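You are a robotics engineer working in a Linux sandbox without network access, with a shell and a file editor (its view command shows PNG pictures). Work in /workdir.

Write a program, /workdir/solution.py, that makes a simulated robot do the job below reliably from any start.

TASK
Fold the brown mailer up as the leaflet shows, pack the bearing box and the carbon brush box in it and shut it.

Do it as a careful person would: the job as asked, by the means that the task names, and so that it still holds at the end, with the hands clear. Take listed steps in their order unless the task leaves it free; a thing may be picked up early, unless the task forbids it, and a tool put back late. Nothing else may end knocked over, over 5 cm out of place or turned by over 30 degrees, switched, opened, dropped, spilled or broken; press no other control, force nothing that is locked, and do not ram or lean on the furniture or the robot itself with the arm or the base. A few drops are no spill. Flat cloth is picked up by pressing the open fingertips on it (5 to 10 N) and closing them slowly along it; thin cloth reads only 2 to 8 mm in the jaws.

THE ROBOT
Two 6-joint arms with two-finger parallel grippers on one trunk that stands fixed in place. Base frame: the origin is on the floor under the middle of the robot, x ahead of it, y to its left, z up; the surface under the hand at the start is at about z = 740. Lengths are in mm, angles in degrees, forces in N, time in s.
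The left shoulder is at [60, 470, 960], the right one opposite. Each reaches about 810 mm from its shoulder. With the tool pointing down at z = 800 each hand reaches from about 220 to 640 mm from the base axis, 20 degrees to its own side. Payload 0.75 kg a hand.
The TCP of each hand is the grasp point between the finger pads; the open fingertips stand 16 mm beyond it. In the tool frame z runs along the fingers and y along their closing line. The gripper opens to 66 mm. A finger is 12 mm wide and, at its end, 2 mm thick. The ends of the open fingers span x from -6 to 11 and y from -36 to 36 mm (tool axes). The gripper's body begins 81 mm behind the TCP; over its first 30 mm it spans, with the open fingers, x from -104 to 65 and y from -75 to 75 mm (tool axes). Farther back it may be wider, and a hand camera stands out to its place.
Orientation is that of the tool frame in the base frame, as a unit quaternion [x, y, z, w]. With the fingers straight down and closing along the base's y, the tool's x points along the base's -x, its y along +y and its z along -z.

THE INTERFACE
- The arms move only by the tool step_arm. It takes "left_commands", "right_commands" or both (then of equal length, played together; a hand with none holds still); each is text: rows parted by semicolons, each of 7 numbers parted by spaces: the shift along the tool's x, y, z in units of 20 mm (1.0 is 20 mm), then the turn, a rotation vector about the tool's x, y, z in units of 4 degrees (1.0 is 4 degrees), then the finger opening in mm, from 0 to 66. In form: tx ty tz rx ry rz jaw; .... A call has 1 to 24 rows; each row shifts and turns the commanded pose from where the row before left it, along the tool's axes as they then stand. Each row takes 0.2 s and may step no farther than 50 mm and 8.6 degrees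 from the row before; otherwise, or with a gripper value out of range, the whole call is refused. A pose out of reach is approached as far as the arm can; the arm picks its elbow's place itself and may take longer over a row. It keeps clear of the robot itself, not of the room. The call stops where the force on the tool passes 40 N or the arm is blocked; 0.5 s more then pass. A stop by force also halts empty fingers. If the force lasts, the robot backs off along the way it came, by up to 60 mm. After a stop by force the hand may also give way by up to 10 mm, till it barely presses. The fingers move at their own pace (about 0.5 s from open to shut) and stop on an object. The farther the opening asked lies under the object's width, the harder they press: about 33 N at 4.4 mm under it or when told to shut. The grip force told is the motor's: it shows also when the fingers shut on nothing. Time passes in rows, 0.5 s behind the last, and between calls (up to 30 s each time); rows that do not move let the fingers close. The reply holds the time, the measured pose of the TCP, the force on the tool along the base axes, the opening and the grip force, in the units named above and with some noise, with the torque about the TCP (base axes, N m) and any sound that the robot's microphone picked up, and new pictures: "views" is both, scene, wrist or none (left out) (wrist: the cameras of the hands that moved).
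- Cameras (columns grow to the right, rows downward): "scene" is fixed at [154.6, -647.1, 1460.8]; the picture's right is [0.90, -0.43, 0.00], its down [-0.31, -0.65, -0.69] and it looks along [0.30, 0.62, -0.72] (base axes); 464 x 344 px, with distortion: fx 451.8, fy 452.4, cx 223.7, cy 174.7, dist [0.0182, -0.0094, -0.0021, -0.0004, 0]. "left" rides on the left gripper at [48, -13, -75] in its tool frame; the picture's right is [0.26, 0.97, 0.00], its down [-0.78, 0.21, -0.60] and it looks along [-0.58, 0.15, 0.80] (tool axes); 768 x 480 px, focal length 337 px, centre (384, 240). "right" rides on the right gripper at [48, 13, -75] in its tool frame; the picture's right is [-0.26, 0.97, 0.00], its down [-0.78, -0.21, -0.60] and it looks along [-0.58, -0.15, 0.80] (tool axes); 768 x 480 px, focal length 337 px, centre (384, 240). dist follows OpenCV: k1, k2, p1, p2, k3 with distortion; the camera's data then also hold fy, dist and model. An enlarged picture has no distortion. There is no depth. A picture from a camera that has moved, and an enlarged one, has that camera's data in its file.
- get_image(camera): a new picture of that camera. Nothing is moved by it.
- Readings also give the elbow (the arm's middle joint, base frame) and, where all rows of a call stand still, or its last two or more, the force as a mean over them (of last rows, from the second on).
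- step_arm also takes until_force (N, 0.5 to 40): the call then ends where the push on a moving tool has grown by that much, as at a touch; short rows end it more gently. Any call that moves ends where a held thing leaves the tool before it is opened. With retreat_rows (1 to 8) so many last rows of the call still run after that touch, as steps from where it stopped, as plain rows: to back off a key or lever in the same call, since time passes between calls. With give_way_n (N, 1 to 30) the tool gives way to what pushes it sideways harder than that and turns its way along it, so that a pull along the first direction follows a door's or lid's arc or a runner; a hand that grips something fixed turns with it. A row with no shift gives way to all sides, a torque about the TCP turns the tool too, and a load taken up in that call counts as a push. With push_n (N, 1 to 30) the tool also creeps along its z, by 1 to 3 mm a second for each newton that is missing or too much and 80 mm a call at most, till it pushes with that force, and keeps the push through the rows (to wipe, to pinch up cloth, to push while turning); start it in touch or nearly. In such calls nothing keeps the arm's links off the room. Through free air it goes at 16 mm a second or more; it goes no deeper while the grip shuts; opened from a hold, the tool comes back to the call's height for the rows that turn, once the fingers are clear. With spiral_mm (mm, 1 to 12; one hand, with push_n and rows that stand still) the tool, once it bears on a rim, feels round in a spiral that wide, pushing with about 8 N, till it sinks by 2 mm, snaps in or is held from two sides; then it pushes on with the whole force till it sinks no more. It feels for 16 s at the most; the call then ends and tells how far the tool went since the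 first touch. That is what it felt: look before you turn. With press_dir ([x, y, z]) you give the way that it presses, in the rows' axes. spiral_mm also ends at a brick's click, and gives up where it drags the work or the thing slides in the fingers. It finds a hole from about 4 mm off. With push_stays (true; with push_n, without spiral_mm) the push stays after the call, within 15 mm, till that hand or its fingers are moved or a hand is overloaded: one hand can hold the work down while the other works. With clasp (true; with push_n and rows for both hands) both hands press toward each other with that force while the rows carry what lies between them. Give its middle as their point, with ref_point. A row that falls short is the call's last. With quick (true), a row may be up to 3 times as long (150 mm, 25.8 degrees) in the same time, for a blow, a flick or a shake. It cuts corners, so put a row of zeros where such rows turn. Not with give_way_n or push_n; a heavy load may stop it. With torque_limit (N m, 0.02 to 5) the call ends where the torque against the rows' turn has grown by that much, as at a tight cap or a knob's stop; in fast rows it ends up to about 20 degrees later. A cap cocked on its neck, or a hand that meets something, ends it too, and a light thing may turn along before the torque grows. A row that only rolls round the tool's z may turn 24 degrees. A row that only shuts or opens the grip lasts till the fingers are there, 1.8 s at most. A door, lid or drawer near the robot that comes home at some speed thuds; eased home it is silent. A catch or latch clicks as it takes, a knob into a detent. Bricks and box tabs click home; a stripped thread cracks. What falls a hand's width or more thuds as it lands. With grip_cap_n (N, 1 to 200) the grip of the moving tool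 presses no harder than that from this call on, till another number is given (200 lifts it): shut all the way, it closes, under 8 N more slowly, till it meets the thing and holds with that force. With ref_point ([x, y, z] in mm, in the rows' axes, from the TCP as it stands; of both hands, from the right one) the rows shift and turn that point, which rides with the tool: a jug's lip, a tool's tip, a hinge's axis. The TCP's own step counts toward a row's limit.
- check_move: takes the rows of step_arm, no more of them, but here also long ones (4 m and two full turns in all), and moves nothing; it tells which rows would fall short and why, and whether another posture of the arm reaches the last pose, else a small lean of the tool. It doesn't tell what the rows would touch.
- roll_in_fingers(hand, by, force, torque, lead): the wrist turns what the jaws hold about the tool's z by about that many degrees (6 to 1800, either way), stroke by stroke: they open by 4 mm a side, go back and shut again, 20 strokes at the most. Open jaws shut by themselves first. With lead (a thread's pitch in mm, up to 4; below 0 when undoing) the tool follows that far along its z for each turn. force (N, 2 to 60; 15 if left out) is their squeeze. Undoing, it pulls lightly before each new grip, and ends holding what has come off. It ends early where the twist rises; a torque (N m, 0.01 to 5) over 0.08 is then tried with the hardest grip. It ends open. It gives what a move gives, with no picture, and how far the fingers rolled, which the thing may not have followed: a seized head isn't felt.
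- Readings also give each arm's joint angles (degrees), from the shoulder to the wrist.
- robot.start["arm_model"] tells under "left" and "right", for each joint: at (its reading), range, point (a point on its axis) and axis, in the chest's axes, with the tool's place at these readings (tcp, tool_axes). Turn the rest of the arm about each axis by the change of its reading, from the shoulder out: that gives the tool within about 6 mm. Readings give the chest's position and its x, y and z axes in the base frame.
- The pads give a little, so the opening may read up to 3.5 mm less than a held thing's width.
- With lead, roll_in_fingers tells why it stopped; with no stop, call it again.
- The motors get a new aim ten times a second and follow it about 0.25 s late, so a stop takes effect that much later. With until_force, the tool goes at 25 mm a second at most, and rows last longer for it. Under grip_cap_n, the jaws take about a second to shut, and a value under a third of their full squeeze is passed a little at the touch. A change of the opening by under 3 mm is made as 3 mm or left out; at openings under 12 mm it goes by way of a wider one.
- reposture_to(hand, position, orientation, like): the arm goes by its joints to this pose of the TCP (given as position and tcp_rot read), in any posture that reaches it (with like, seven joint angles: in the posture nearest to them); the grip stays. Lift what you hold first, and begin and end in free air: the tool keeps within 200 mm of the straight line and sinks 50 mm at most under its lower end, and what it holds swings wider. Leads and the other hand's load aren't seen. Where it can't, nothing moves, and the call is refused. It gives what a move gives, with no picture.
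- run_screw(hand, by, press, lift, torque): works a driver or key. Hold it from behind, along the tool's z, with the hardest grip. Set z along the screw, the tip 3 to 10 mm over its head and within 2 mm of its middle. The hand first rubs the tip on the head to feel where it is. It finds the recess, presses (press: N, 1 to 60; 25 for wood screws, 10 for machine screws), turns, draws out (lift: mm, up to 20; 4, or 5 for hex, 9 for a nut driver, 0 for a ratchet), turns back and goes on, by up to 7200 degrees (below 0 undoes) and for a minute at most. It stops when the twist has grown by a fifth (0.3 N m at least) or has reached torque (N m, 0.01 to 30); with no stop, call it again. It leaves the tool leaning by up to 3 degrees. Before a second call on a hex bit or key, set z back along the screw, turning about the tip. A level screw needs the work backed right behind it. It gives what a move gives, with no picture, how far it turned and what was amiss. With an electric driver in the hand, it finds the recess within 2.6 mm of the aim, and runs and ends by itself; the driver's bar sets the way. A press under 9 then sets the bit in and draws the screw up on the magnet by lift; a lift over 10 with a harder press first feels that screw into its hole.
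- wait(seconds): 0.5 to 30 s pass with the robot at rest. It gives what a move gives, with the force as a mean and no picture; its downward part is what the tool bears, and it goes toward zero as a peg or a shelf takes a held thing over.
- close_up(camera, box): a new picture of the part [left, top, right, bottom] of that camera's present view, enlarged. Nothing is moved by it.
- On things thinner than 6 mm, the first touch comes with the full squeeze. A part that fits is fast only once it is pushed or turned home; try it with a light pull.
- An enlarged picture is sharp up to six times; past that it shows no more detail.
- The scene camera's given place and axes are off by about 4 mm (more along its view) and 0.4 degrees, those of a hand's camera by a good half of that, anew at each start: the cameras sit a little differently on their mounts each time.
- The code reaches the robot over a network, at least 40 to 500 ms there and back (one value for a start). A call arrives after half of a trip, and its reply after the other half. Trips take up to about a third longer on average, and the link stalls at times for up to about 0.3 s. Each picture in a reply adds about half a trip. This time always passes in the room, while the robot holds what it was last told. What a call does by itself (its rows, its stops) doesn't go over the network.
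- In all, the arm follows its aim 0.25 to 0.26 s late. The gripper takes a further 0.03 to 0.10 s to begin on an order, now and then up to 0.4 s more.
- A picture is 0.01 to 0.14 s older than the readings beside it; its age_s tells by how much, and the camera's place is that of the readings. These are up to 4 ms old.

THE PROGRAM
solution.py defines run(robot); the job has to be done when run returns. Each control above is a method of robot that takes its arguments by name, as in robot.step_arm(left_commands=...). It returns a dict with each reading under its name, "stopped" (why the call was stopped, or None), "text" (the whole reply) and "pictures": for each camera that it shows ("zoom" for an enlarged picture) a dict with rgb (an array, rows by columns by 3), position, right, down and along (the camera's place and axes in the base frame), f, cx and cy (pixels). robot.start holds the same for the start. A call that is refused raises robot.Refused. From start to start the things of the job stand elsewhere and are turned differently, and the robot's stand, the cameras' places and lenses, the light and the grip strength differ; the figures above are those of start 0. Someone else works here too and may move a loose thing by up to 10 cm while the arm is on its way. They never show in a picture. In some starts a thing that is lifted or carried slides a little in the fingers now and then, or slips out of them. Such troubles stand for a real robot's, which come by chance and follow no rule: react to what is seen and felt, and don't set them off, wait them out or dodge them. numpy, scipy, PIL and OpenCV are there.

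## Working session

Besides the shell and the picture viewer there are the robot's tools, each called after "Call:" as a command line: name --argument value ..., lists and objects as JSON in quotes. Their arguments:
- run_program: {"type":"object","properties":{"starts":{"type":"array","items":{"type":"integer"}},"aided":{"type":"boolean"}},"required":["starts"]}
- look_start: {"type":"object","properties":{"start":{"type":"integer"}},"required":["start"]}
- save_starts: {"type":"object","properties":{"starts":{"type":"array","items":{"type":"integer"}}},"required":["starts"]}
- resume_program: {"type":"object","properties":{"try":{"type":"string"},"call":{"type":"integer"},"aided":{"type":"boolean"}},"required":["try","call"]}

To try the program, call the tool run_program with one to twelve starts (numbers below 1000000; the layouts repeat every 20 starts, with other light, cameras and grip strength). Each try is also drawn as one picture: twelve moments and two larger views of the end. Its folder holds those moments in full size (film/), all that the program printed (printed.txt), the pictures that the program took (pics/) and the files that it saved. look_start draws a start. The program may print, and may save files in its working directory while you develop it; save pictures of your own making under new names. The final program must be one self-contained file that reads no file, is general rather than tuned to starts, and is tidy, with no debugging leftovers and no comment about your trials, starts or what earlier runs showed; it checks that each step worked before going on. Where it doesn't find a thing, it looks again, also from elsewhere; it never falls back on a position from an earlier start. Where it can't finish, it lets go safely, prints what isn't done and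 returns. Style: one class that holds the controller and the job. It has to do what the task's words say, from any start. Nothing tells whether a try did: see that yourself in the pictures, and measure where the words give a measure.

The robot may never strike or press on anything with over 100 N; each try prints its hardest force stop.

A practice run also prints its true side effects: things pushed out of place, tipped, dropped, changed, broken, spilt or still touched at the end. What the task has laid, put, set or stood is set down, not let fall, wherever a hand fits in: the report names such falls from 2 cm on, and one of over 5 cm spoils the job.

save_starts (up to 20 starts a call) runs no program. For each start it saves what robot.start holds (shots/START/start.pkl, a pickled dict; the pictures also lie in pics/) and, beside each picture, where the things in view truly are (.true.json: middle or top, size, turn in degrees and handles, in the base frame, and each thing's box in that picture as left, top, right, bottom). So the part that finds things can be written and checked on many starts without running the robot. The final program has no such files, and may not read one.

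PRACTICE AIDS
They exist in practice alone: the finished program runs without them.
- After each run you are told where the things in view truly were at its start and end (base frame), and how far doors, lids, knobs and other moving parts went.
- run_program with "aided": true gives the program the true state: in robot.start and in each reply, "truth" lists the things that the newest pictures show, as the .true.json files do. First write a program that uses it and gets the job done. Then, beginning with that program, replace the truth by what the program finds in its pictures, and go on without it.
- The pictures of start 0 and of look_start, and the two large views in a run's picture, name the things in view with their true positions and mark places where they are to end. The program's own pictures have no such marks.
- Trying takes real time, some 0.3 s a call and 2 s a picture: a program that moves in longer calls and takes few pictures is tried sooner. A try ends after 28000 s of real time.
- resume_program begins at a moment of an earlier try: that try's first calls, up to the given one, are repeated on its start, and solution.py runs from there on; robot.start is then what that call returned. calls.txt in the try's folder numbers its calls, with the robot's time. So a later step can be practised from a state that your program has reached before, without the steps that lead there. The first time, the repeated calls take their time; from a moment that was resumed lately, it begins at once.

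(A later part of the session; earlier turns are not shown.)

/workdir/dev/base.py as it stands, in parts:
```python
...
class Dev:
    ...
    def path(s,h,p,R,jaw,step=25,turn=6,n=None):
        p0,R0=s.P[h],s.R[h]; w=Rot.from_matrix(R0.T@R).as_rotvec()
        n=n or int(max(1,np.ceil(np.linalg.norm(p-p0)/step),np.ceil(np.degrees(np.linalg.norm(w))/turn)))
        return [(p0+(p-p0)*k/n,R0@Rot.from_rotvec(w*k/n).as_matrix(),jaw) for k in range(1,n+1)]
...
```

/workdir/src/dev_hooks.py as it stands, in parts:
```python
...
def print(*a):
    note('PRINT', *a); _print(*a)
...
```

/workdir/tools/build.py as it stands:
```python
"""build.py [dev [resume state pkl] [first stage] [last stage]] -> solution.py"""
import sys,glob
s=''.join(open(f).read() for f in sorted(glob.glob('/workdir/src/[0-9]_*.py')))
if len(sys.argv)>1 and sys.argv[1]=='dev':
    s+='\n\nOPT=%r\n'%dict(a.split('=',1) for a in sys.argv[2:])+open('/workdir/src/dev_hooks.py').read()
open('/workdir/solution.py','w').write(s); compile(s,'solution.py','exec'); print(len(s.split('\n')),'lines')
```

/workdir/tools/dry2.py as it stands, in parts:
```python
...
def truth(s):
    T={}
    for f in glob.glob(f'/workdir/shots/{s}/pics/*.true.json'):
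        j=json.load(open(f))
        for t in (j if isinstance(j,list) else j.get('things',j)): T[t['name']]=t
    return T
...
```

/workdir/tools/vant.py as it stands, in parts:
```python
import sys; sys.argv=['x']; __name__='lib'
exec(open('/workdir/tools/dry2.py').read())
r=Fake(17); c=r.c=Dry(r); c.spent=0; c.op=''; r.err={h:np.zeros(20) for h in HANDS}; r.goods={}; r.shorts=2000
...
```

Call:
run_program --starts '[17,2,6,9,3,18]' --aided true

```text
start 17: the program crashed; ended at 0 s after 0 calls; force stops 0; side effects: none; picture: runs/064_start17/film.png
truly, at the start (base frame, mm): brown mailer middle [345.0, 23.0, 741.0], turned -87.0 degrees; bearing box middle [443.0, 352.0, 749.0], turned 171.0 degrees; brown mailer inside top [349.0, 24.0, 743.0], turned -87.0 degrees; carbon brush box middle [431.0, -275.0, 748.0], turned 22.0 degrees; brown mailer right outer wall middle [352.0, -97.0, 741.0], turned to -0.0 degrees (shut 90.0, open 0.0); brown mailer right wall top middle [354.0, -128.0, 741.0], turned to 0.0 degrees (shut 90.0, open 0.0); brown mailer right inner wall middle [356.0, -159.0, 741.0], turned to 0.0 degrees (shut 90.0, open 0.0); brown mailer right front ear middle [269.0, -96.0, 741.0], turned to -0.0 degrees (shut 90.0, open 0.0); brown mailer right back ear middle [434.0, -86.0, 741.0], turned to 0.0 degrees (shut 90.0, open 0.0); brown mailer front wall middle [262.0, 19.0, 741.0], turned to 0.0 degrees (shut 90.0, open 0.0); brown mailer back wall middle [429.0, 28.0, 741.0], turned to -0.0 degrees (shut 90.0, open 0.0); brown mailer left inner wall middle [335.0, 205.0, 741.0], turned to 0.0 degrees (shut 90.0, open 0.0); brown mailer right lid wing middle [518.0, -69.0, 741.0], turned to 0.0 degrees (shut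 90.0, open 0.0); brown mailer left wall top middle [337.0, 175.0, 741.0], turned to 0.0 degrees (shut 90.0, open 0.0); brown mailer left back ear middle [421.0, 143.0, 741.0], turned to 0.0 degrees (shut 90.0, open 0.0); brown mailer left outer wall middle [338.0, 144.0, 741.0], turned to -0.0 degrees (shut 90.0, open 0.0)
truly, at the end (base frame, mm): brown mailer middle [345.0, 23.0, 741.0], turned -87.0 degrees; bearing box middle [443.0, 352.0, 749.0], turned 171.0 degrees; brown mailer inside top [349.0, 24.0, 743.0], turned -87.0 degrees; carbon brush box middle [431.0, -275.0, 748.0], turned 22.0 degrees; brown mailer right outer wall middle [352.0, -97.0, 741.0], turned to -0.0 degrees (shut 90.0, open 0.0); brown mailer right wall top middle [354.0, -128.0, 741.0], turned to 0.0 degrees (shut 90.0, open 0.0); brown mailer right inner wall middle [356.0, -159.0, 741.0], turned to 0.0 degrees (shut 90.0, open 0.0); brown mailer right front ear middle [269.0, -96.0, 741.0], turned to -0.0 degrees (shut 90.0, open 0.0); brown mailer right back ear middle [434.0, -86.0, 741.0], turned to 0.0 degrees (shut 90.0, open 0.0); brown mailer front wall middle [262.0, 19.0, 741.0], turned to 0.0 degrees (shut 90.0, open 0.0); brown mailer back wall middle [429.0, 28.0, 741.0], turned to -0.0 degrees (shut 90.0, open 0.0); brown mailer left inner wall middle [335.0, 205.0, 741.0], turned to 0.0 degrees (shut 90.0, open 0.0); brown mailer right lid wing middle [518.0, -69.0, 741.0], turned to 0.0 degrees (shut 90.0, open 0.0); brown mailer left wall top middle [337.0, 175.0, 741.0], turned to 0.0 degrees (shut 90.0, open 0.0); brown mailer left back ear middle [421.0, 143.0, 741.0], turned to 0.0 degrees (shut 90.0, open 0.0); brown mailer left outer wall middle [338.0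, 144.0, 741.0], turned to -0.0 degrees (shut 90.0, open 0.0)
truly, parts that move: brown mailer right outer wall turns from 90 (shut) to 0 (open) degrees: -0 at the start, -0 to -0 on the way, -0 at the end; brown mailer right wall top turns from 90 (shut) to 0 (open) degrees: 0 at the start, 0 to 0 on the way, 0 at the end; brown mailer right inner wall turns from 90 (shut) to 0 (open) degrees: 0 at the start, 0 to 0 on the way, 0 at the end; brown mailer right front ear turns from 90 (shut) to 0 (open) degrees: -0 at the start, -0 to -0 on the way, -0 at the end; brown mailer right back ear turns from 90 (shut) to 0 (open) degrees: 0 at the start, 0 to 0 on the way, 0 at the end; brown mailer front wall turns from 90 (shut) to 0 (open) degrees: 0 at the start, 0 to 0 on the way, 0 at the end; brown mailer back wall turns from 90 (shut) to 0 (open) degrees: -0 at the start, -0 to -0 on the way, -0 at the end; brown mailer left inner wall turns from 90 (shut) to 0 (open) degrees: 0 at the start, 0 to 0 on the way, 0 at the end
Traceback (most recent call last):
  File "solution.py", line 1425, in run
    exec(OPT.get('do', 's.run()'))
    ~~~~^^^^^^^^^^^^^^^^^^^^^^^^^^
  File "<string>", line 1, in <module>
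  File "solution.py", line 1320, in run
    stages[what]()
    ~~~~~~~~~~~~^^
  File "solution.py", line 1414, in f
    s.stage = name; getattr(MailerPacker, name)(s)
                    ~~~~~~~~~~~~~~~~~~~~~~~~~~~^^^
  File "solution.py", line 1277, in prepare
    self.achieve("calibrating the arms", lambda: self.calibrated, self.calibrate)
    ~~~~~~~~~~~~^^^^^^^^^^^^^^^^^^^^^^^^^^^^^^^^^^^^^^^^^^^^^^^^^^^^^^^^^^^^^^^^^
  File "solution.py", line 1267, in achieve
    self.attempt(action, worked)
    ~~~~~~~~~~~~^^^^^^^^^^^^^^^^
  File "solution.py", line 1407, in attempt
    note(f'[{s.ncall}]', s.op, *[a for a in getattr(action, 'args', ()) if isinstance(a, str)], *[short(w) for w in worked], f'try{s.tries}')
    ~~~~^^^^^^^^^^^^^^^^^^^^^^^^^^^^^^^^^^^^^^^^^^^^^^^^^^^^^^^^^^^^^^^^^^^^^^^^^^^^^^^^^^^^^^^^^^^^^^^^^^^^^^^^^^^^^^^^^^^^^^^^^^^^^^^^^^^^^
  File "solution.py", line 1342, in note
    with open('dev.txt', 'a') as f: print(*a, file=f)
                                    ~~~~~^^^^^^^^^^^^
TypeError: print() got an unexpected keyword argument 'file'

During handling of the above exception, another exception occurred:

Traceback (most recent call last):
  File "solution.py", line 1427, in run
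    import traceback; print(traceback.format_exc()[-900:])
                      ~~~~~^^^^^^^^^^^^^^^^^^^^^^^^^^^^^^^
  File "solution.py", line 1345, in print
    note('PRINT', *a); _print(*a)
    ~~~~^^^^^^^^^^^^^
  File "solution.py", line 1342, in note
    with open('dev.txt', 'a') as f: print(*a, file=f)
                                    ~~~~~^^^^^^^^^^^^
TypeError: print() got an unexpected keyword argument 'file'

start 2: the program crashed; ended at 0 s after 0 calls; force stops 0; side effects: none; picture: runs/064_start2/film.png
truly, at the start (base frame, mm): brown mailer middle [340.0, -144.0, 741.0], turned -105.0 degrees; bearing box middle [415.0, 164.0, 749.0], turned -87.0 degrees; brown mailer inside top [344.0, -145.0, 743.0], turned -105.0 degrees; carbon brush box middle [417.0, -440.0, 748.0], turned 177.0 degrees; brown mailer left inner wall middle [388.0, 32.0, 741.0], turned to 0.0 degrees (shut 90.0, open 0.0); brown mailer left wall top middle [380.0, 2.0, 741.0], turned to 0.0 degrees (shut 90.0, open 0.0); brown mailer left outer wall middle [372.0, -27.0, 741.0], turned to -0.0 degrees (shut 90.0, open 0.0); brown mailer left front ear middle [291.0, -11.0, 741.0], turned to -0.0 degrees (shut 90.0, open 0.0); brown mailer right back ear middle [389.0, -277.0, 741.0], turned to 0.0 degrees (shut 90.0, open 0.0); brown mailer right outer wall middle [308.0, -261.0, 741.0], turned to -0.0 degrees (shut 90.0, open 0.0); brown mailer right wall top middle [300.0, -290.0, 741.0], turned to 0.0 degrees (shut 90.0, open 0.0); brown mailer right inner wall middle [292.0, -320.0, 741.0], turned to 0.0 degrees (shut 90.0, open 0.0); brown mailer left back ear middle [450.0, -55.0, 741.0], turned to 0.0 degrees (shut 90.0, open 0.0); brown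 mailer right lid wing middle [475.0, -287.0, 741.0], turned to 0.0 degrees (shut 90.0, open 0.0); brown mailer back wall middle [421.0, -166.0, 741.0], turned to -0.0 degrees (shut 90.0, open 0.0); brown mailer right front ear middle [230.0, -233.0, 741.0], turned to -0.0 degrees (shut 90.0, open 0.0)
truly, at the end (base frame, mm): brown mailer middle [340.0, -144.0, 741.0], turned -105.0 degrees; bearing box middle [415.0, 164.0, 749.0], turned -87.0 degrees; brown mailer inside top [344.0, -145.0, 743.0], turned -105.0 degrees; carbon brush box middle [417.0, -440.0, 748.0], turned 177.0 degrees; brown mailer left inner wall middle [388.0, 32.0, 741.0], turned to 0.0 degrees (shut 90.0, open 0.0); brown mailer left wall top middle [380.0, 2.0, 741.0], turned to 0.0 degrees (shut 90.0, open 0.0); brown mailer left outer wall middle [372.0, -27.0, 741.0], turned to -0.0 degrees (shut 90.0, open 0.0); brown mailer left front ear middle [291.0, -11.0, 741.0], turned to -0.0 degrees (shut 90.0, open 0.0); brown mailer right back ear middle [389.0, -277.0, 741.0], turned to 0.0 degrees (shut 90.0, open 0.0); brown mailer right outer wall middle [308.0, -261.0, 741.0], turned to -0.0 degrees (shut 90.0, open 0.0); brown mailer right wall top middle [300.0, -290.0, 741.0], turned to 0.0 degrees (shut 90.0, open 0.0); brown mailer right inner wall middle [292.0, -320.0, 741.0], turned to 0.0 degrees (shut 90.0, open 0.0); brown mailer left back ear middle [450.0, -55.0, 741.0], turned to 0.0 degrees (shut 90.0, open 0.0); brown mailer right lid wing middle [475.0, -287.0, 741.0], turned to 0.0 degrees (shut 90.0, open 0.0); brown mailer back wall middle [421.0, -166.0, 741.0], turned to -0.0 degrees (shut 90.0, open 0.0); brown mailer right front ear middle [230.0, -233.0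, 741.0], turned to -0.0 degrees (shut 90.0, open 0.0)
truly, parts that move: brown mailer left inner wall turns from 90 (shut) to 0 (open) degrees: 0 at the start, 0 to 0 on the way, 0 at the end; brown mailer left wall top turns from 90 (shut) to 0 (open) degrees: 0 at the start, 0 to 0 on the way, 0 at the end; brown mailer left outer wall turns from 90 (shut) to 0 (open) degrees: -0 at the start, -0 to -0 on the way, -0 at the end; brown mailer left front ear turns from 90 (shut) to 0 (open) degrees: -0 at the start, -0 to -0 on the way, -0 at the end; brown mailer right back ear turns from 90 (shut) to 0 (open) degrees: 0 at the start, 0 to 0 on the way, 0 at the end; brown mailer right outer wall turns from 90 (shut) to 0 (open) degrees: -0 at the start, -0 to -0 on the way, -0 at the end; brown mailer right wall top turns from 90 (shut) to 0 (open) degrees: 0 at the start, 0 to 0 on the way, 0 at the end; brown mailer right inner wall turns from 90 (shut) to 0 (open) degrees: 0 at the start, 0 to 0 on the way, 0 at the end
Traceback (most recent call last):
  File "solution.py", line 1425, in run
    exec(OPT.get('do', 's.run()'))
    ~~~~^^^^^^^^^^^^^^^^^^^^^^^^^^
  File "<string>", line 1, in <module>
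  File "solution.py", line 1320, in run
    stages[what]()
    ~~~~~~~~~~~~^^
  File "solution.py", line 1414, in f
    s.stage = name; getattr(MailerPacker, name)(s)
                    ~~~~~~~~~~~~~~~~~~~~~~~~~~~^^^
  File "solution.py", line 1277, in prepare
    self.achieve("calibrating the arms", lambda: self.calibrated, self.calibrate)
    ~~~~~~~~~~~~^^^^^^^^^^^^^^^^^^^^^^^^^^^^^^^^^^^^^^^^^^^^^^^^^^^^^^^^^^^^^^^^^
  File "solution.py", line 1267, in achieve
    self.attempt(action, worked)
    ~~~~~~~~~~~~^^^^^^^^^^^^^^^^
  File "solution.py", line 1407, in attempt
    note(f'[{s.ncall}]', s.op, *[a for a in getattr(action, 'args', ()) if isinstance(a, str)], *[short(w) for w in worked], f'try{s.tries}')
    ~~~~^^^^^^^^^^^^^^^^^^^^^^^^^^^^^^^^^^^^^^^^^^^^^^^^^^^^^^^^^^^^^^^^^^^^^^^^^^^^^^^^^^^^^^^^^^^^^^^^^^^^^^^^^^^^^^^^^^^^^^^^^^^^^^^^^^^^^
  File "solution.py", line 1342, in note
    with open('dev.txt', 'a') as f: print(*a, file=f)
                                    ~~~~~^^^^^^^^^^^^
TypeError: print() got an unexpected keyword argument 'file'

During handling of the above exception, another exception occurred:

Traceback (most recent call last):
  File "solution.py", line 1427, in run
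    import traceback; print(traceback.format_exc()[-900:])
                      ~~~~~^^^^^^^^^^^^^^^^^^^^^^^^^^^^^^^
  File "solution.py", line 1345, in print
    note('PRINT', *a); _print(*a)
    ~~~~^^^^^^^^^^^^^
  File "solution.py", line 1342, in note
    with open('dev.txt', 'a') as f: print(*a, file=f)
                                    ~~~~~^^^^^^^^^^^^
TypeError: print() got an unexpected keyword argument 'file'

start 6: the program crashed; ended at 0 s after 0 calls; force stops 0; side effects: none; picture: runs/064_start6/film.png
truly, at the start (base frame, mm): brown mailer middle [355.0, -75.0, 741.0], turned 0.0 degrees; bearing box middle [468.0, 196.0, 749.0], turned 5.0 degrees; brown mailer inside top [355.0, -71.0, 743.0], turned 0.0 degrees; carbon brush box middle [343.0, -415.0, 748.0], turned 30.0 degrees; brown mailer lid middle [355.0, 91.0, 741.0], turned to -0.0 degrees (shut 90.0, open 0.0); brown mailer back wall middle [355.0, 9.0, 741.0], turned to -0.0 degrees (shut 90.0, open 0.0); brown mailer tuck flap middle [355.0, 170.0, 741.0], turned to -0.0 degrees (shut 90.0, open 0.0); brown mailer left lid wing middle [253.0, 93.0, 741.0], turned to 0.0 degrees (shut 90.0, open 0.0); brown mailer right lid wing middle [457.0, 93.0, 741.0], turned to 0.0 degrees (shut 90.0, open 0.0); brown mailer left back ear middle [240.0, 8.0, 741.0], turned to 0.0 degrees (shut 90.0, open 0.0); brown mailer right back ear middle [470.0, 8.0, 741.0], turned to 0.0 degrees (shut 90.0, open 0.0); brown mailer left outer wall middle [234.0, -75.0, 741.0], turned to -0.0 degrees (shut 90.0, open 0.0); brown mailer right outer wall middle [476.0, -75.0, 741.0], turned to -0.0 degrees (shut 90.0, open 0.0); brown mailer front wall middle [355.0, -159.0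, 741.0], turned to 0.0 degrees (shut 90.0, open 0.0); brown mailer left wall top middle [203.0, -75.0, 741.0], turned to -0.0 degrees (shut 90.0, open 0.0); brown mailer right wall top middle [507.0, -75.0, 741.0], turned to 0.0 degrees (shut 90.0, open 0.0)
truly, at the end (base frame, mm): brown mailer middle [355.0, -75.0, 741.0], turned 0.0 degrees; bearing box middle [468.0, 196.0, 749.0], turned 5.0 degrees; brown mailer inside top [355.0, -71.0, 743.0], turned 0.0 degrees; carbon brush box middle [343.0, -415.0, 748.0], turned 30.0 degrees; brown mailer lid middle [355.0, 91.0, 741.0], turned to -0.0 degrees (shut 90.0, open 0.0); brown mailer back wall middle [355.0, 9.0, 741.0], turned to -0.0 degrees (shut 90.0, open 0.0); brown mailer tuck flap middle [355.0, 170.0, 741.0], turned to -0.0 degrees (shut 90.0, open 0.0); brown mailer left lid wing middle [253.0, 93.0, 741.0], turned to 0.0 degrees (shut 90.0, open 0.0); brown mailer right lid wing middle [457.0, 93.0, 741.0], turned to 0.0 degrees (shut 90.0, open 0.0); brown mailer left back ear middle [240.0, 8.0, 741.0], turned to 0.0 degrees (shut 90.0, open 0.0); brown mailer right back ear middle [470.0, 8.0, 741.0], turned to 0.0 degrees (shut 90.0, open 0.0); brown mailer left outer wall middle [234.0, -75.0, 741.0], turned to -0.0 degrees (shut 90.0, open 0.0); brown mailer right outer wall middle [476.0, -75.0, 741.0], turned to -0.0 degrees (shut 90.0, open 0.0); brown mailer front wall middle [355.0, -159.0, 741.0], turned to 0.0 degrees (shut 90.0, open 0.0); brown mailer left wall top middle [203.0, -75.0, 741.0], turned to -0.0 degrees (shut 90.0, open 0.0); brown mailer right wall top middle [507.0, -75.0, 741.0], turned to 0.0 degrees (shut 90.0, open 0.0)
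truly, parts that move: brown mailer lid turns from 90 (shut) to 0 (open) degrees: -0 at the start, -0 to -0 on the way, -0 at the end; brown mailer back wall turns from 90 (shut) to 0 (open) degrees: -0 at the start, -0 to -0 on the way, -0 at the end; brown mailer tuck flap turns from 90 (shut) to 0 (open) degrees: -0 at the start, -0 to -0 on the way, -0 at the end; brown mailer left lid wing turns from 90 (shut) to 0 (open) degrees: 0 at the start, 0 to 0 on the way, 0 at the end; brown mailer right lid wing turns from 90 (shut) to 0 (open) degrees: 0 at the start, 0 to 0 on the way, 0 at the end; brown mailer left back ear turns from 90 (shut) to 0 (open) degrees: 0 at the start, 0 to 0 on the way, 0 at the end; brown mailer right back ear turns from 90 (shut) to 0 (open) degrees: 0 at the start, 0 to 0 on the way, 0 at the end; brown mailer left outer wall turns from 90 (shut) to 0 (open) degrees: -0 at the start, -0 to -0 on the way, -0 at the end
Traceback (most recent call last):
  File "solution.py", line 1425, in run
    exec(OPT.get('do', 's.run()'))
    ~~~~^^^^^^^^^^^^^^^^^^^^^^^^^^
  File "<string>", line 1, in <module>
  File "solution.py", line 1320, in run
    stages[what]()
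    ~~~~~~~~~~~~^^
  File "solution.py", line 1414, in f
    s.stage = name; getattr(MailerPacker, name)(s)
                    ~~~~~~~~~~~~~~~~~~~~~~~~~~~^^^
  File "solution.py", line 1277, in prepare
    self.achieve("calibrating the arms", lambda: self.calibrated, self.calibrate)
    ~~~~~~~~~~~~^^^^^^^^^^^^^^^^^^^^^^^^^^^^^^^^^^^^^^^^^^^^^^^^^^^^^^^^^^^^^^^^^
  File "solution.py", line 1267, in achieve
    self.attempt(action, worked)
    ~~~~~~~~~~~~^^^^^^^^^^^^^^^^
  File "solution.py", line 1407, in attempt
    note(f'[{s.ncall}]', s.op, *[a for a in getattr(action, 'args', ()) if isinstance(a, str)], *[short(w) for w in worked], f'try{s.tries}')
    ~~~~^^^^^^^^^^^^^^^^^^^^^^^^^^^^^^^^^^^^^^^^^^^^^^^^^^^^^^^^^^^^^^^^^^^^^^^^^^^^^^^^^^^^^^^^^^^^^^^^^^^^^^^^^^^^^^^^^^^^^^^^^^^^^^^^^^^^^
  File "solution.py", line 1342, in note
    with open('dev.txt', 'a') as f: print(*a, file=f)
                                    ~~~~~^^^^^^^^^^^^
TypeError: print() got an unexpected keyword argument 'file'

During handling of the above exception, another exception occurred:

Traceback (most recent call last):
  File "solution.py", line 1427, in run
    import traceback; print(traceback.format_exc()[-900:])
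                      ~~~~~^^^^^^^^^^^^^^^^^^^^^^^^^^^^^^^
  File "solution.py", line 1345, in print
    note('PRINT', *a); _print(*a)
    ~~~~^^^^^^^^^^^^^
  File "solution.py", line 1342, in note
    with open('dev.txt', 'a') as f: print(*a, file=f)
                                    ~~~~~^^^^^^^^^^^^
TypeError: print() got an unexpected keyword argument 'file'

start 9: the program crashed; ended at 0 s after 0 calls; force stops 0; side effects: none; picture: runs/064_start9/film.png
truly, at the start (base frame, mm): brown mailer middle [353.0, -64.0, 741.0], turned -18.0 degrees; bearing box middle [469.0, 237.0, 749.0], turned 121.0 degrees; brown mailer inside top [354.0, -60.0, 743.0], turned -18.0 degrees; carbon brush box middle [370.0, -366.0, 748.0], turned -179.0 degrees; brown mailer front wall middle [327.0, -143.0, 741.0], turned to 0.0 degrees (shut 90.0, open 0.0); brown mailer right front ear middle [436.0, -178.0, 741.0], turned to -0.0 degrees (shut 90.0, open 0.0); brown mailer left lid wing middle [309.0, 128.0, 741.0], turned to 0.0 degrees (shut 90.0, open 0.0); brown mailer lid middle [405.0, 94.0, 741.0], turned to -0.0 degrees (shut 90.0, open 0.0); brown mailer back wall middle [380.0, 16.0, 741.0], turned to -0.0 degrees (shut 90.0, open 0.0); brown mailer left back ear middle [270.0, 51.0, 741.0], turned to 0.0 degrees (shut 90.0, open 0.0); brown mailer right outer wall middle [468.0, -102.0, 741.0], turned to -0.0 degrees (shut 90.0, open 0.0); brown mailer tuck flap middle [430.0, 169.0, 741.0], turned to -0.0 degrees (shut 90.0, open 0.0); brown mailer left front ear middle [218.0, -106.0, 741.0], turned to -0.0 degrees (shut 90.0, open 0.0); brown mailer right wall top middle [497.0, -111.0, 741.0], turned to 0.0 degrees (shut 90.0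, open 0.0); brown mailer left outer wall middle [238.0, -26.0, 741.0], turned to -0.0 degrees (shut 90.0, open 0.0); green plug middle [348.0, -468.0, 770.0], turned -90.0 degrees
truly, at the end (base frame, mm): brown mailer middle [353.0, -64.0, 741.0], turned -18.0 degrees; bearing box middle [469.0, 237.0, 749.0], turned 121.0 degrees; brown mailer inside top [354.0, -60.0, 743.0], turned -18.0 degrees; carbon brush box middle [370.0, -366.0, 748.0], turned -179.0 degrees; brown mailer front wall middle [327.0, -143.0, 741.0], turned to 0.0 degrees (shut 90.0, open 0.0); brown mailer right front ear middle [436.0, -178.0, 741.0], turned to -0.0 degrees (shut 90.0, open 0.0); brown mailer left lid wing middle [309.0, 128.0, 741.0], turned to 0.0 degrees (shut 90.0, open 0.0); brown mailer lid middle [405.0, 94.0, 741.0], turned to -0.0 degrees (shut 90.0, open 0.0); brown mailer back wall middle [380.0, 16.0, 741.0], turned to -0.0 degrees (shut 90.0, open 0.0); brown mailer left back ear middle [270.0, 51.0, 741.0], turned to 0.0 degrees (shut 90.0, open 0.0); brown mailer right outer wall middle [468.0, -102.0, 741.0], turned to -0.0 degrees (shut 90.0, open 0.0); brown mailer tuck flap middle [430.0, 169.0, 741.0], turned to -0.0 degrees (shut 90.0, open 0.0); brown mailer left front ear middle [218.0, -106.0, 741.0], turned to -0.0 degrees (shut 90.0, open 0.0); brown mailer right wall top middle [497.0, -111.0, 741.0], turned to 0.0 degrees (shut 90.0, open 0.0); brown mailer left outer wall middle [238.0, -26.0, 741.0], turned to -0.0 degrees (shut 90.0, open 0.0); green plug middle [348.0, -468.0, 770.0], turned -90.0 degrees
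truly, parts that move: brown mailer front wall turns from 90 (shut) to 0 (open) degrees: 0 at the start, 0 to 0 on the way, 0 at the end; brown mailer right front ear turns from 90 (shut) to 0 (open) degrees: -0 at the start, -0 to -0 on the way, -0 at the end; brown mailer left lid wing turns from 90 (shut) to 0 (open) degrees: 0 at the start, 0 to 0 on the way, 0 at the end; brown mailer lid turns from 90 (shut) to 0 (open) degrees: -0 at the start, -0 to -0 on the way, -0 at the end; brown mailer back wall turns from 90 (shut) to 0 (open) degrees: -0 at the start, -0 to -0 on the way, -0 at the end; brown mailer left back ear turns from 90 (shut) to 0 (open) degrees: 0 at the start, 0 to 0 on the way, 0 at the end; brown mailer right outer wall turns from 90 (shut) to 0 (open) degrees: -0 at the start, -0 to -0 on the way, -0 at the end; brown mailer tuck flap turns from 90 (shut) to 0 (open) degrees: -0 at the start, -0 to -0 on the way, -0 at the end
Traceback (most recent call last):
  File "solution.py", line 1425, in run
    exec(OPT.get('do', 's.run()'))
    ~~~~^^^^^^^^^^^^^^^^^^^^^^^^^^
  File "<string>", line 1, in <module>
  File "solution.py", line 1320, in run
    stages[what]()
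    ~~~~~~~~~~~~^^
  File "solution.py", line 1414, in f
    s.stage = name; getattr(MailerPacker, name)(s)
                    ~~~~~~~~~~~~~~~~~~~~~~~~~~~^^^
  File "solution.py", line 1277, in prepare
    self.achieve("calibrating the arms", lambda: self.calibrated, self.calibrate)
    ~~~~~~~~~~~~^^^^^^^^^^^^^^^^^^^^^^^^^^^^^^^^^^^^^^^^^^^^^^^^^^^^^^^^^^^^^^^^^
  File "solution.py", line 1267, in achieve
    self.attempt(action, worked)
    ~~~~~~~~~~~~^^^^^^^^^^^^^^^^
  File "solution.py", line 1407, in attempt
    note(f'[{s.ncall}]', s.op, *[a for a in getattr(action, 'args', ()) if isinstance(a, str)], *[short(w) for w in worked], f'try{s.tries}')
    ~~~~^^^^^^^^^^^^^^^^^^^^^^^^^^^^^^^^^^^^^^^^^^^^^^^^^^^^^^^^^^^^^^^^^^^^^^^^^^^^^^^^^^^^^^^^^^^^^^^^^^^^^^^^^^^^^^^^^^^^^^^^^^^^^^^^^^^^^
  File "solution.py", line 1342, in note
    with open('dev.txt', 'a') as f: print(*a, file=f)
                                    ~~~~~^^^^^^^^^^^^
TypeError: print() got an unexpected keyword argument 'file'

During handling of the above exception, another exception occurred:

Traceback (most recent call last):
  File "solution.py", line 1427, in run
    import traceback; print(traceback.format_exc()[-900:])
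                      ~~~~~^^^^^^^^^^^^^^^^^^^^^^^^^^^^^^^
  File "solution.py", line 1345, in print
    note('PRINT', *a); _print(*a)
    ~~~~^^^^^^^^^^^^^
  File "solution.py", line 1342, in note
    with open('dev.txt', 'a') as f: print(*a, file=f)
                                    ~~~~~^^^^^^^^^^^^
TypeError: print() got an unexpected keyword argument 'file'

start 3: the program crashed; ended at 0 s after 0 calls; force stops 0; side effects: none; picture: runs/064_start3/film.png
truly, at the start (base frame, mm): brown mailer middle [400.0, -139.0, 741.0], turned -92.0 degrees; bearing box middle [515.0, 159.0, 749.0], turned -105.0 degrees; brown mailer inside top [404.0, -139.0, 743.0], turned -92.0 degrees; carbon brush box middle [510.0, -423.0, 748.0], turned -62.0 degrees; brown mailer right inner wall middle [393.0, -321.0, 741.0], turned to 0.0 degrees (shut 90.0, open 0.0); brown mailer right wall top middle [394.0, -291.0, 741.0], turned to 0.0 degrees (shut 90.0, open 0.0); brown mailer right outer wall middle [395.0, -260.0, 741.0], turned to -0.0 degrees (shut 90.0, open 0.0); brown mailer right back ear middle [478.0, -257.0, 741.0], turned to 0.0 degrees (shut 90.0, open 0.0); brown mailer right front ear middle [313.0, -250.0, 741.0], turned to -0.0 degrees (shut 90.0, open 0.0); brown mailer left inner wall middle [407.0, 43.0, 741.0], turned to 0.0 degrees (shut 90.0, open 0.0); brown mailer left wall top middle [405.0, 13.0, 741.0], turned to 0.0 degrees (shut 90.0, open 0.0); brown mailer left front ear middle [321.0, -21.0, 741.0], turned to -0.0 degrees (shut 90.0, open 0.0); brown mailer left outer wall middle [404.0, -18.0, 741.0], turned to -0.0 degrees (shut 90.0, open 0.0); brown mailer right lid wing middle [563.0, -247.0, 741.0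], turned to 0.0 degrees (shut 90.0, open 0.0); green plug middle [398.0, -568.0, 770.0], turned -90.0 degrees; brown plug middle [436.0, -568.0, 770.0], turned -90.0 degrees
truly, at the end (base frame, mm): brown mailer middle [400.0, -139.0, 741.0], turned -92.0 degrees; bearing box middle [515.0, 159.0, 749.0], turned -105.0 degrees; brown mailer inside top [404.0, -139.0, 743.0], turned -92.0 degrees; carbon brush box middle [510.0, -423.0, 748.0], turned -62.0 degrees; brown mailer right inner wall middle [393.0, -321.0, 741.0], turned to 0.0 degrees (shut 90.0, open 0.0); brown mailer right wall top middle [394.0, -291.0, 741.0], turned to 0.0 degrees (shut 90.0, open 0.0); brown mailer right outer wall middle [395.0, -260.0, 741.0], turned to -0.0 degrees (shut 90.0, open 0.0); brown mailer right back ear middle [478.0, -257.0, 741.0], turned to 0.0 degrees (shut 90.0, open 0.0); brown mailer right front ear middle [313.0, -250.0, 741.0], turned to -0.0 degrees (shut 90.0, open 0.0); brown mailer left inner wall middle [407.0, 43.0, 741.0], turned to 0.0 degrees (shut 90.0, open 0.0); brown mailer left wall top middle [405.0, 13.0, 741.0], turned to 0.0 degrees (shut 90.0, open 0.0); brown mailer left front ear middle [321.0, -21.0, 741.0], turned to -0.0 degrees (shut 90.0, open 0.0); brown mailer left outer wall middle [404.0, -18.0, 741.0], turned to -0.0 degrees (shut 90.0, open 0.0); brown mailer right lid wing middle [563.0, -247.0, 741.0], turned to 0.0 degrees (shut 90.0, open 0.0); green plug middle [398.0, -568.0, 770.0], turned -90.0 degrees; brown plug middle [436.0, -568.0, 770.0], turned -90.0 degrees
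truly, parts that move: brown mailer right inner wall turns from 90 (shut) to 0 (open) degrees: 0 at the start, 0 to 0 on the way, 0 at the end; brown mailer right wall top turns from 90 (shut) to 0 (open) degrees: 0 at the start, 0 to 0 on the way, 0 at the end; brown mailer right outer wall turns from 90 (shut) to 0 (open) degrees: -0 at the start, -0 to -0 on the way, -0 at the end; brown mailer right back ear turns from 90 (shut) to 0 (open) degrees: 0 at the start, 0 to 0 on the way, 0 at the end; brown mailer right front ear turns from 90 (shut) to 0 (open) degrees: -0 at the start, -0 to -0 on the way, -0 at the end; brown mailer left inner wall turns from 90 (shut) to 0 (open) degrees: 0 at the start, 0 to 0 on the way, 0 at the end; brown mailer left wall top turns from 90 (shut) to 0 (open) degrees: 0 at the start, 0 to 0 on the way, 0 at the end; brown mailer left front ear turns from 90 (shut) to 0 (open) degrees: -0 at the start, -0 to -0 on the way, -0 at the end
Traceback (most recent call last):
  File "solution.py", line 1425, in run
    exec(OPT.get('do', 's.run()'))
    ~~~~^^^^^^^^^^^^^^^^^^^^^^^^^^
  File "<string>", line 1, in <module>
  File "solution.py", line 1320, in run
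    stages[what]()
    ~~~~~~~~~~~~^^
  File "solution.py", line 1414, in f
    s.stage = name; getattr(MailerPacker, name)(s)
                    ~~~~~~~~~~~~~~~~~~~~~~~~~~~^^^
  File "solution.py", line 1277, in prepare
    self.achieve("calibrating the arms", lambda: self.calibrated, self.calibrate)
    ~~~~~~~~~~~~^^^^^^^^^^^^^^^^^^^^^^^^^^^^^^^^^^^^^^^^^^^^^^^^^^^^^^^^^^^^^^^^^
  File "solution.py", line 1267, in achieve
    self.attempt(action, worked)
    ~~~~~~~~~~~~^^^^^^^^^^^^^^^^
  File "solution.py", line 1407, in attempt
    note(f'[{s.ncall}]', s.op, *[a for a in getattr(action, 'args', ()) if isinstance(a, str)], *[short(w) for w in worked], f'try{s.tries}')
    ~~~~^^^^^^^^^^^^^^^^^^^^^^^^^^^^^^^^^^^^^^^^^^^^^^^^^^^^^^^^^^^^^^^^^^^^^^^^^^^^^^^^^^^^^^^^^^^^^^^^^^^^^^^^^^^^^^^^^^^^^^^^^^^^^^^^^^^^^
  File "solution.py", line 1342, in note
    with open('dev.txt', 'a') as f: print(*a, file=f)
                                    ~~~~~^^^^^^^^^^^^
TypeError: print() got an unexpected keyword argument 'file'

During handling of the above exception, another exception occurred:

Traceback (most recent call last):
  File "solution.py", line 1427, in run
    import traceback; print(traceback.format_exc()[-900:])
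                      ~~~~~^^^^^^^^^^^^^^^^^^^^^^^^^^^^^^^
  File "solution.py", line 1345, in print
    note('PRINT', *a); _print(*a)
    ~~~~^^^^^^^^^^^^^
  File "solution.py", line 1342, in note
    with open('dev.txt', 'a') as f: print(*a, file=f)
                                    ~~~~~^^^^^^^^^^^^
TypeError: print() got an unexpected keyword argument 'file'

start 18: the program crashed; ended at 0 s after 0 calls; force stops 0; side effects: none; picture: runs/064_start18/film.png
truly, at the start (base frame, mm): brown mailer middle [348.0, 139.0, 741.0], turned -93.0 degrees; bearing box middle [470.0, 332.0, 749.0], turned 39.0 degrees; brown mailer inside top [352.0, 139.0, 743.0], turned -93.0 degrees; carbon brush box middle [353.0, -198.0, 748.0], turned 93.0 degrees; brown mailer left inner wall middle [356.0, 321.0, 741.0], turned to 0.0 degrees (shut 90.0, open 0.0); brown mailer left wall top middle [355.0, 291.0, 741.0], turned to 0.0 degrees (shut 90.0, open 0.0); brown mailer left outer wall middle [353.0, 260.0, 741.0], turned to -0.0 degrees (shut 90.0, open 0.0); brown mailer left back ear middle [436.0, 250.0, 741.0], turned to 0.0 degrees (shut 90.0, open 0.0); brown mailer right front ear middle [261.0, 28.0, 741.0], turned to -0.0 degrees (shut 90.0, open 0.0); brown mailer right wall top middle [341.0, -12.0, 741.0], turned to 0.0 degrees (shut 90.0, open 0.0); brown mailer right outer wall middle [343.0, 18.0, 741.0], turned to -0.0 degrees (shut 90.0, open 0.0); brown mailer right inner wall middle [340.0, -43.0, 741.0], turned to 0.0 degrees (shut 90.0, open 0.0); brown mailer left front ear middle [271.0, 258.0, 741.0], turned to -0.0 degrees (shut 90.0, open 0.0); brown mailer left lid wing middle [520.0, 234.0, 741.0], turned to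 0.0 degrees (shut 90.0, open 0.0); brown mailer right back ear middle [426.0, 21.0, 741.0], turned to 0.0 degrees (shut 90.0, open 0.0); brown mailer front wall middle [265.0, 143.0, 741.0], turned to 0.0 degrees (shut 90.0, open 0.0)
truly, at the end (base frame, mm): brown mailer middle [348.0, 139.0, 741.0], turned -93.0 degrees; bearing box middle [470.0, 332.0, 749.0], turned 39.0 degrees; brown mailer inside top [352.0, 139.0, 743.0], turned -93.0 degrees; carbon brush box middle [353.0, -198.0, 748.0], turned 93.0 degrees; brown mailer left inner wall middle [356.0, 321.0, 741.0], turned to 0.0 degrees (shut 90.0, open 0.0); brown mailer left wall top middle [355.0, 291.0, 741.0], turned to 0.0 degrees (shut 90.0, open 0.0); brown mailer left outer wall middle [353.0, 260.0, 741.0], turned to -0.0 degrees (shut 90.0, open 0.0); brown mailer left back ear middle [436.0, 250.0, 741.0], turned to 0.0 degrees (shut 90.0, open 0.0); brown mailer right front ear middle [261.0, 28.0, 741.0], turned to -0.0 degrees (shut 90.0, open 0.0); brown mailer right wall top middle [341.0, -12.0, 741.0], turned to 0.0 degrees (shut 90.0, open 0.0); brown mailer right outer wall middle [343.0, 18.0, 741.0], turned to -0.0 degrees (shut 90.0, open 0.0); brown mailer right inner wall middle [340.0, -43.0, 741.0], turned to 0.0 degrees (shut 90.0, open 0.0); brown mailer left front ear middle [271.0, 258.0, 741.0], turned to -0.0 degrees (shut 90.0, open 0.0); brown mailer left lid wing middle [520.0, 234.0, 741.0], turned to 0.0 degrees (shut 90.0, open 0.0); brown mailer right back ear middle [426.0, 21.0, 741.0], turned to 0.0 degrees (shut 90.0, open 0.0); brown mailer front wall middle [265.0, 143.0, 741.0], turned to 0.0 degrees (shut 90.0, open 0.0)
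truly, parts that move: brown mailer left inner wall turns from 90 (shut) to 0 (open) degrees: 0 at the start, 0 to 0 on the way, 0 at the end; brown mailer left wall top turns from 90 (shut) to 0 (open) degrees: 0 at the start, 0 to 0 on the way, 0 at the end; brown mailer left outer wall turns from 90 (shut) to 0 (open) degrees: -0 at the start, -0 to -0 on the way, -0 at the end; brown mailer left back ear turns from 90 (shut) to 0 (open) degrees: 0 at the start, 0 to 0 on the way, 0 at the end; brown mailer right front ear turns from 90 (shut) to 0 (open) degrees: -0 at the start, -0 to -0 on the way, -0 at the end; brown mailer right wall top turns from 90 (shut) to 0 (open) degrees: 0 at the start, 0 to 0 on the way, 0 at the end; brown mailer right outer wall turns from 90 (shut) to 0 (open) degrees: -0 at the start, -0 to -0 on the way, -0 at the end; brown mailer right inner wall turns from 90 (shut) to 0 (open) degrees: 0 at the start, 0 to 0 on the way, 0 at the end
Traceback (most recent call last):
  File "solution.py", line 1425, in run
    exec(OPT.get('do', 's.run()'))
    ~~~~^^^^^^^^^^^^^^^^^^^^^^^^^^
  File "<string>", line 1, in <module>
  File "solution.py", line 1320, in run
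    stages[what]()
    ~~~~~~~~~~~~^^
  File "solution.py", line 1414, in f
    s.stage = name; getattr(MailerPacker, name)(s)
                    ~~~~~~~~~~~~~~~~~~~~~~~~~~~^^^
  File "solution.py", line 1277, in prepare
    self.achieve("calibrating the arms", lambda: self.calibrated, self.calibrate)
    ~~~~~~~~~~~~^^^^^^^^^^^^^^^^^^^^^^^^^^^^^^^^^^^^^^^^^^^^^^^^^^^^^^^^^^^^^^^^^
  File "solution.py", line 1267, in achieve
    self.attempt(action, worked)
    ~~~~~~~~~~~~^^^^^^^^^^^^^^^^
  File "solution.py", line 1407, in attempt
    note(f'[{s.ncall}]', s.op, *[a for a in getattr(action, 'args', ()) if isinstance(a, str)], *[short(w) for w in worked], f'try{s.tries}')
    ~~~~^^^^^^^^^^^^^^^^^^^^^^^^^^^^^^^^^^^^^^^^^^^^^^^^^^^^^^^^^^^^^^^^^^^^^^^^^^^^^^^^^^^^^^^^^^^^^^^^^^^^^^^^^^^^^^^^^^^^^^^^^^^^^^^^^^^^^
  File "solution.py", line 1342, in note
    with open('dev.txt', 'a') as f: print(*a, file=f)
                                    ~~~~~^^^^^^^^^^^^
TypeError: print() got an unexpected keyword argument 'file'

During handling of the above exception, another exception occurred:

Traceback (most recent call last):
  File "solution.py", line 1427, in run
    import traceback; print(traceback.format_exc()[-900:])
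                      ~~~~~^^^^^^^^^^^^^^^^^^^^^^^^^^^^^^^
  File "solution.py", line 1345, in print
    note('PRINT', *a); _print(*a)
    ~~~~^^^^^^^^^^^^^
  File "solution.py", line 1342, in note
    with open('dev.txt', 'a') as f: print(*a, file=f)
                                    ~~~~~^^^^^^^^^^^^
TypeError: print() got an unexpected keyword argument 'file'
```

```bash
cd /workdir; sed -i 's/as f: print(\*a, file=f)/as f: _print(*a, file=f)/' src/dev_hooks.py; cat > tools/smoke.py <<'E'
"""smoke.py [layout] [calls]: runs the built solution.py (dev or not) on the fake robot for a while, in /tmp/smoke"""
import sys,os,shutil,runpy
args=sys.argv[1:]; __name__='lib'
exec(open('/workdir/tools/dry2.py').read())
shutil.rmtree('/tmp/smoke',ignore_errors=True); os.makedirs('/tmp/smoke'); os.chdir('/tmp/smoke')
G=runpy.run_path('/workdir/solution.py'); n=int(args[0]) if args else 17
class R(Fake):
    def reply(s):
        if s.calls>int(args[1] if len(args)>1 else 150): raise SystemExit
        return dict(super().reply(),time_s=s.t)
    def tr(s):
        T=truth(n); T['brown mailer'].update(centre=list(s.box[:3,3]),tilt=0); return [dict(t,now=t.get('now',0)) for t in T.values()]
    def get_image(s,camera): return dict(super().get_image(camera),truth=s.tr())
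    def close_up(s,camera,box): return dict(stopped=None,text='',pictures={'zoom':dict(rgb=np.zeros((30,30,3),np.uint8))},truth=s.tr())
r=R(n); r.start['truth']=r.tr(); C=G['MailerPacker']; old=C.__init__
def init(s,robot): robot.c=s; old(s,robot)
C.__init__=init
try: G['run'](r)
except SystemExit: pass
if os.path.exists('dev.txt'): print(open('dev.txt').read()[:2500])
E
python3 tools/build.py dev truth=1 last=prepare; python3 tools/smoke.py 17 170; ls /tmp/smoke /tmp/smoke/my | head -20
```

```text
1429 lines
[0] calibrate try0
  errors (1.0,0.2,-0.4,-2.7,-4.0,0.0,0.2,-3.7,-0.9,0.0,-0.8,0.2,-4.3,3.9,1.2,-0.1,0.2,-0.0,0.6,-0.1) (1.5,0.7,-0.6,-1.3,0.7,-0.4,-0.2,3.7,-6.5,-0.8,-0.4,-0.2,3.7,-0.4,-0.8,0.0,-0.0,-0.0,-1.1,0.3) W (3.4,-0.2,-0.0)
  look 76 t116 (348,23,-87) off(-0.1,-0.1,-0.0)
[76] start_crease B try0
  look 106 t160 (348,23,-87) off(-0.1,-0.1,-0.0) B-0/-0
[106] start_crease B try1
  look 136 t203 (348,23,-87) off(-0.1,-0.1,-0.0) B-0/-0
[136] start_crease B try2
  look 166 t247 (348,23,-87) off(-0.1,-0.1,-0.0) B-0/-0
[166] start_crease B try3
  look 196 t290 (348,23,-87) off(-0.1,-0.1,-0.0) B-0/-0
[196] start_crease B try4

/tmp/smoke:
dev.txt
log.pkl
my
state

/tmp/smoke/my:
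0006_left.jpg
0006_left.pkl
0008_right.jpg
0008_right.pkl
0011_left.jpg
0011_left.pkl
0014_left.jpg
0014_left.pkl
0018_left.jpg
0018_left.pkl
0022_left.jpg
0022_left.pkl
0025_left.jpg
```

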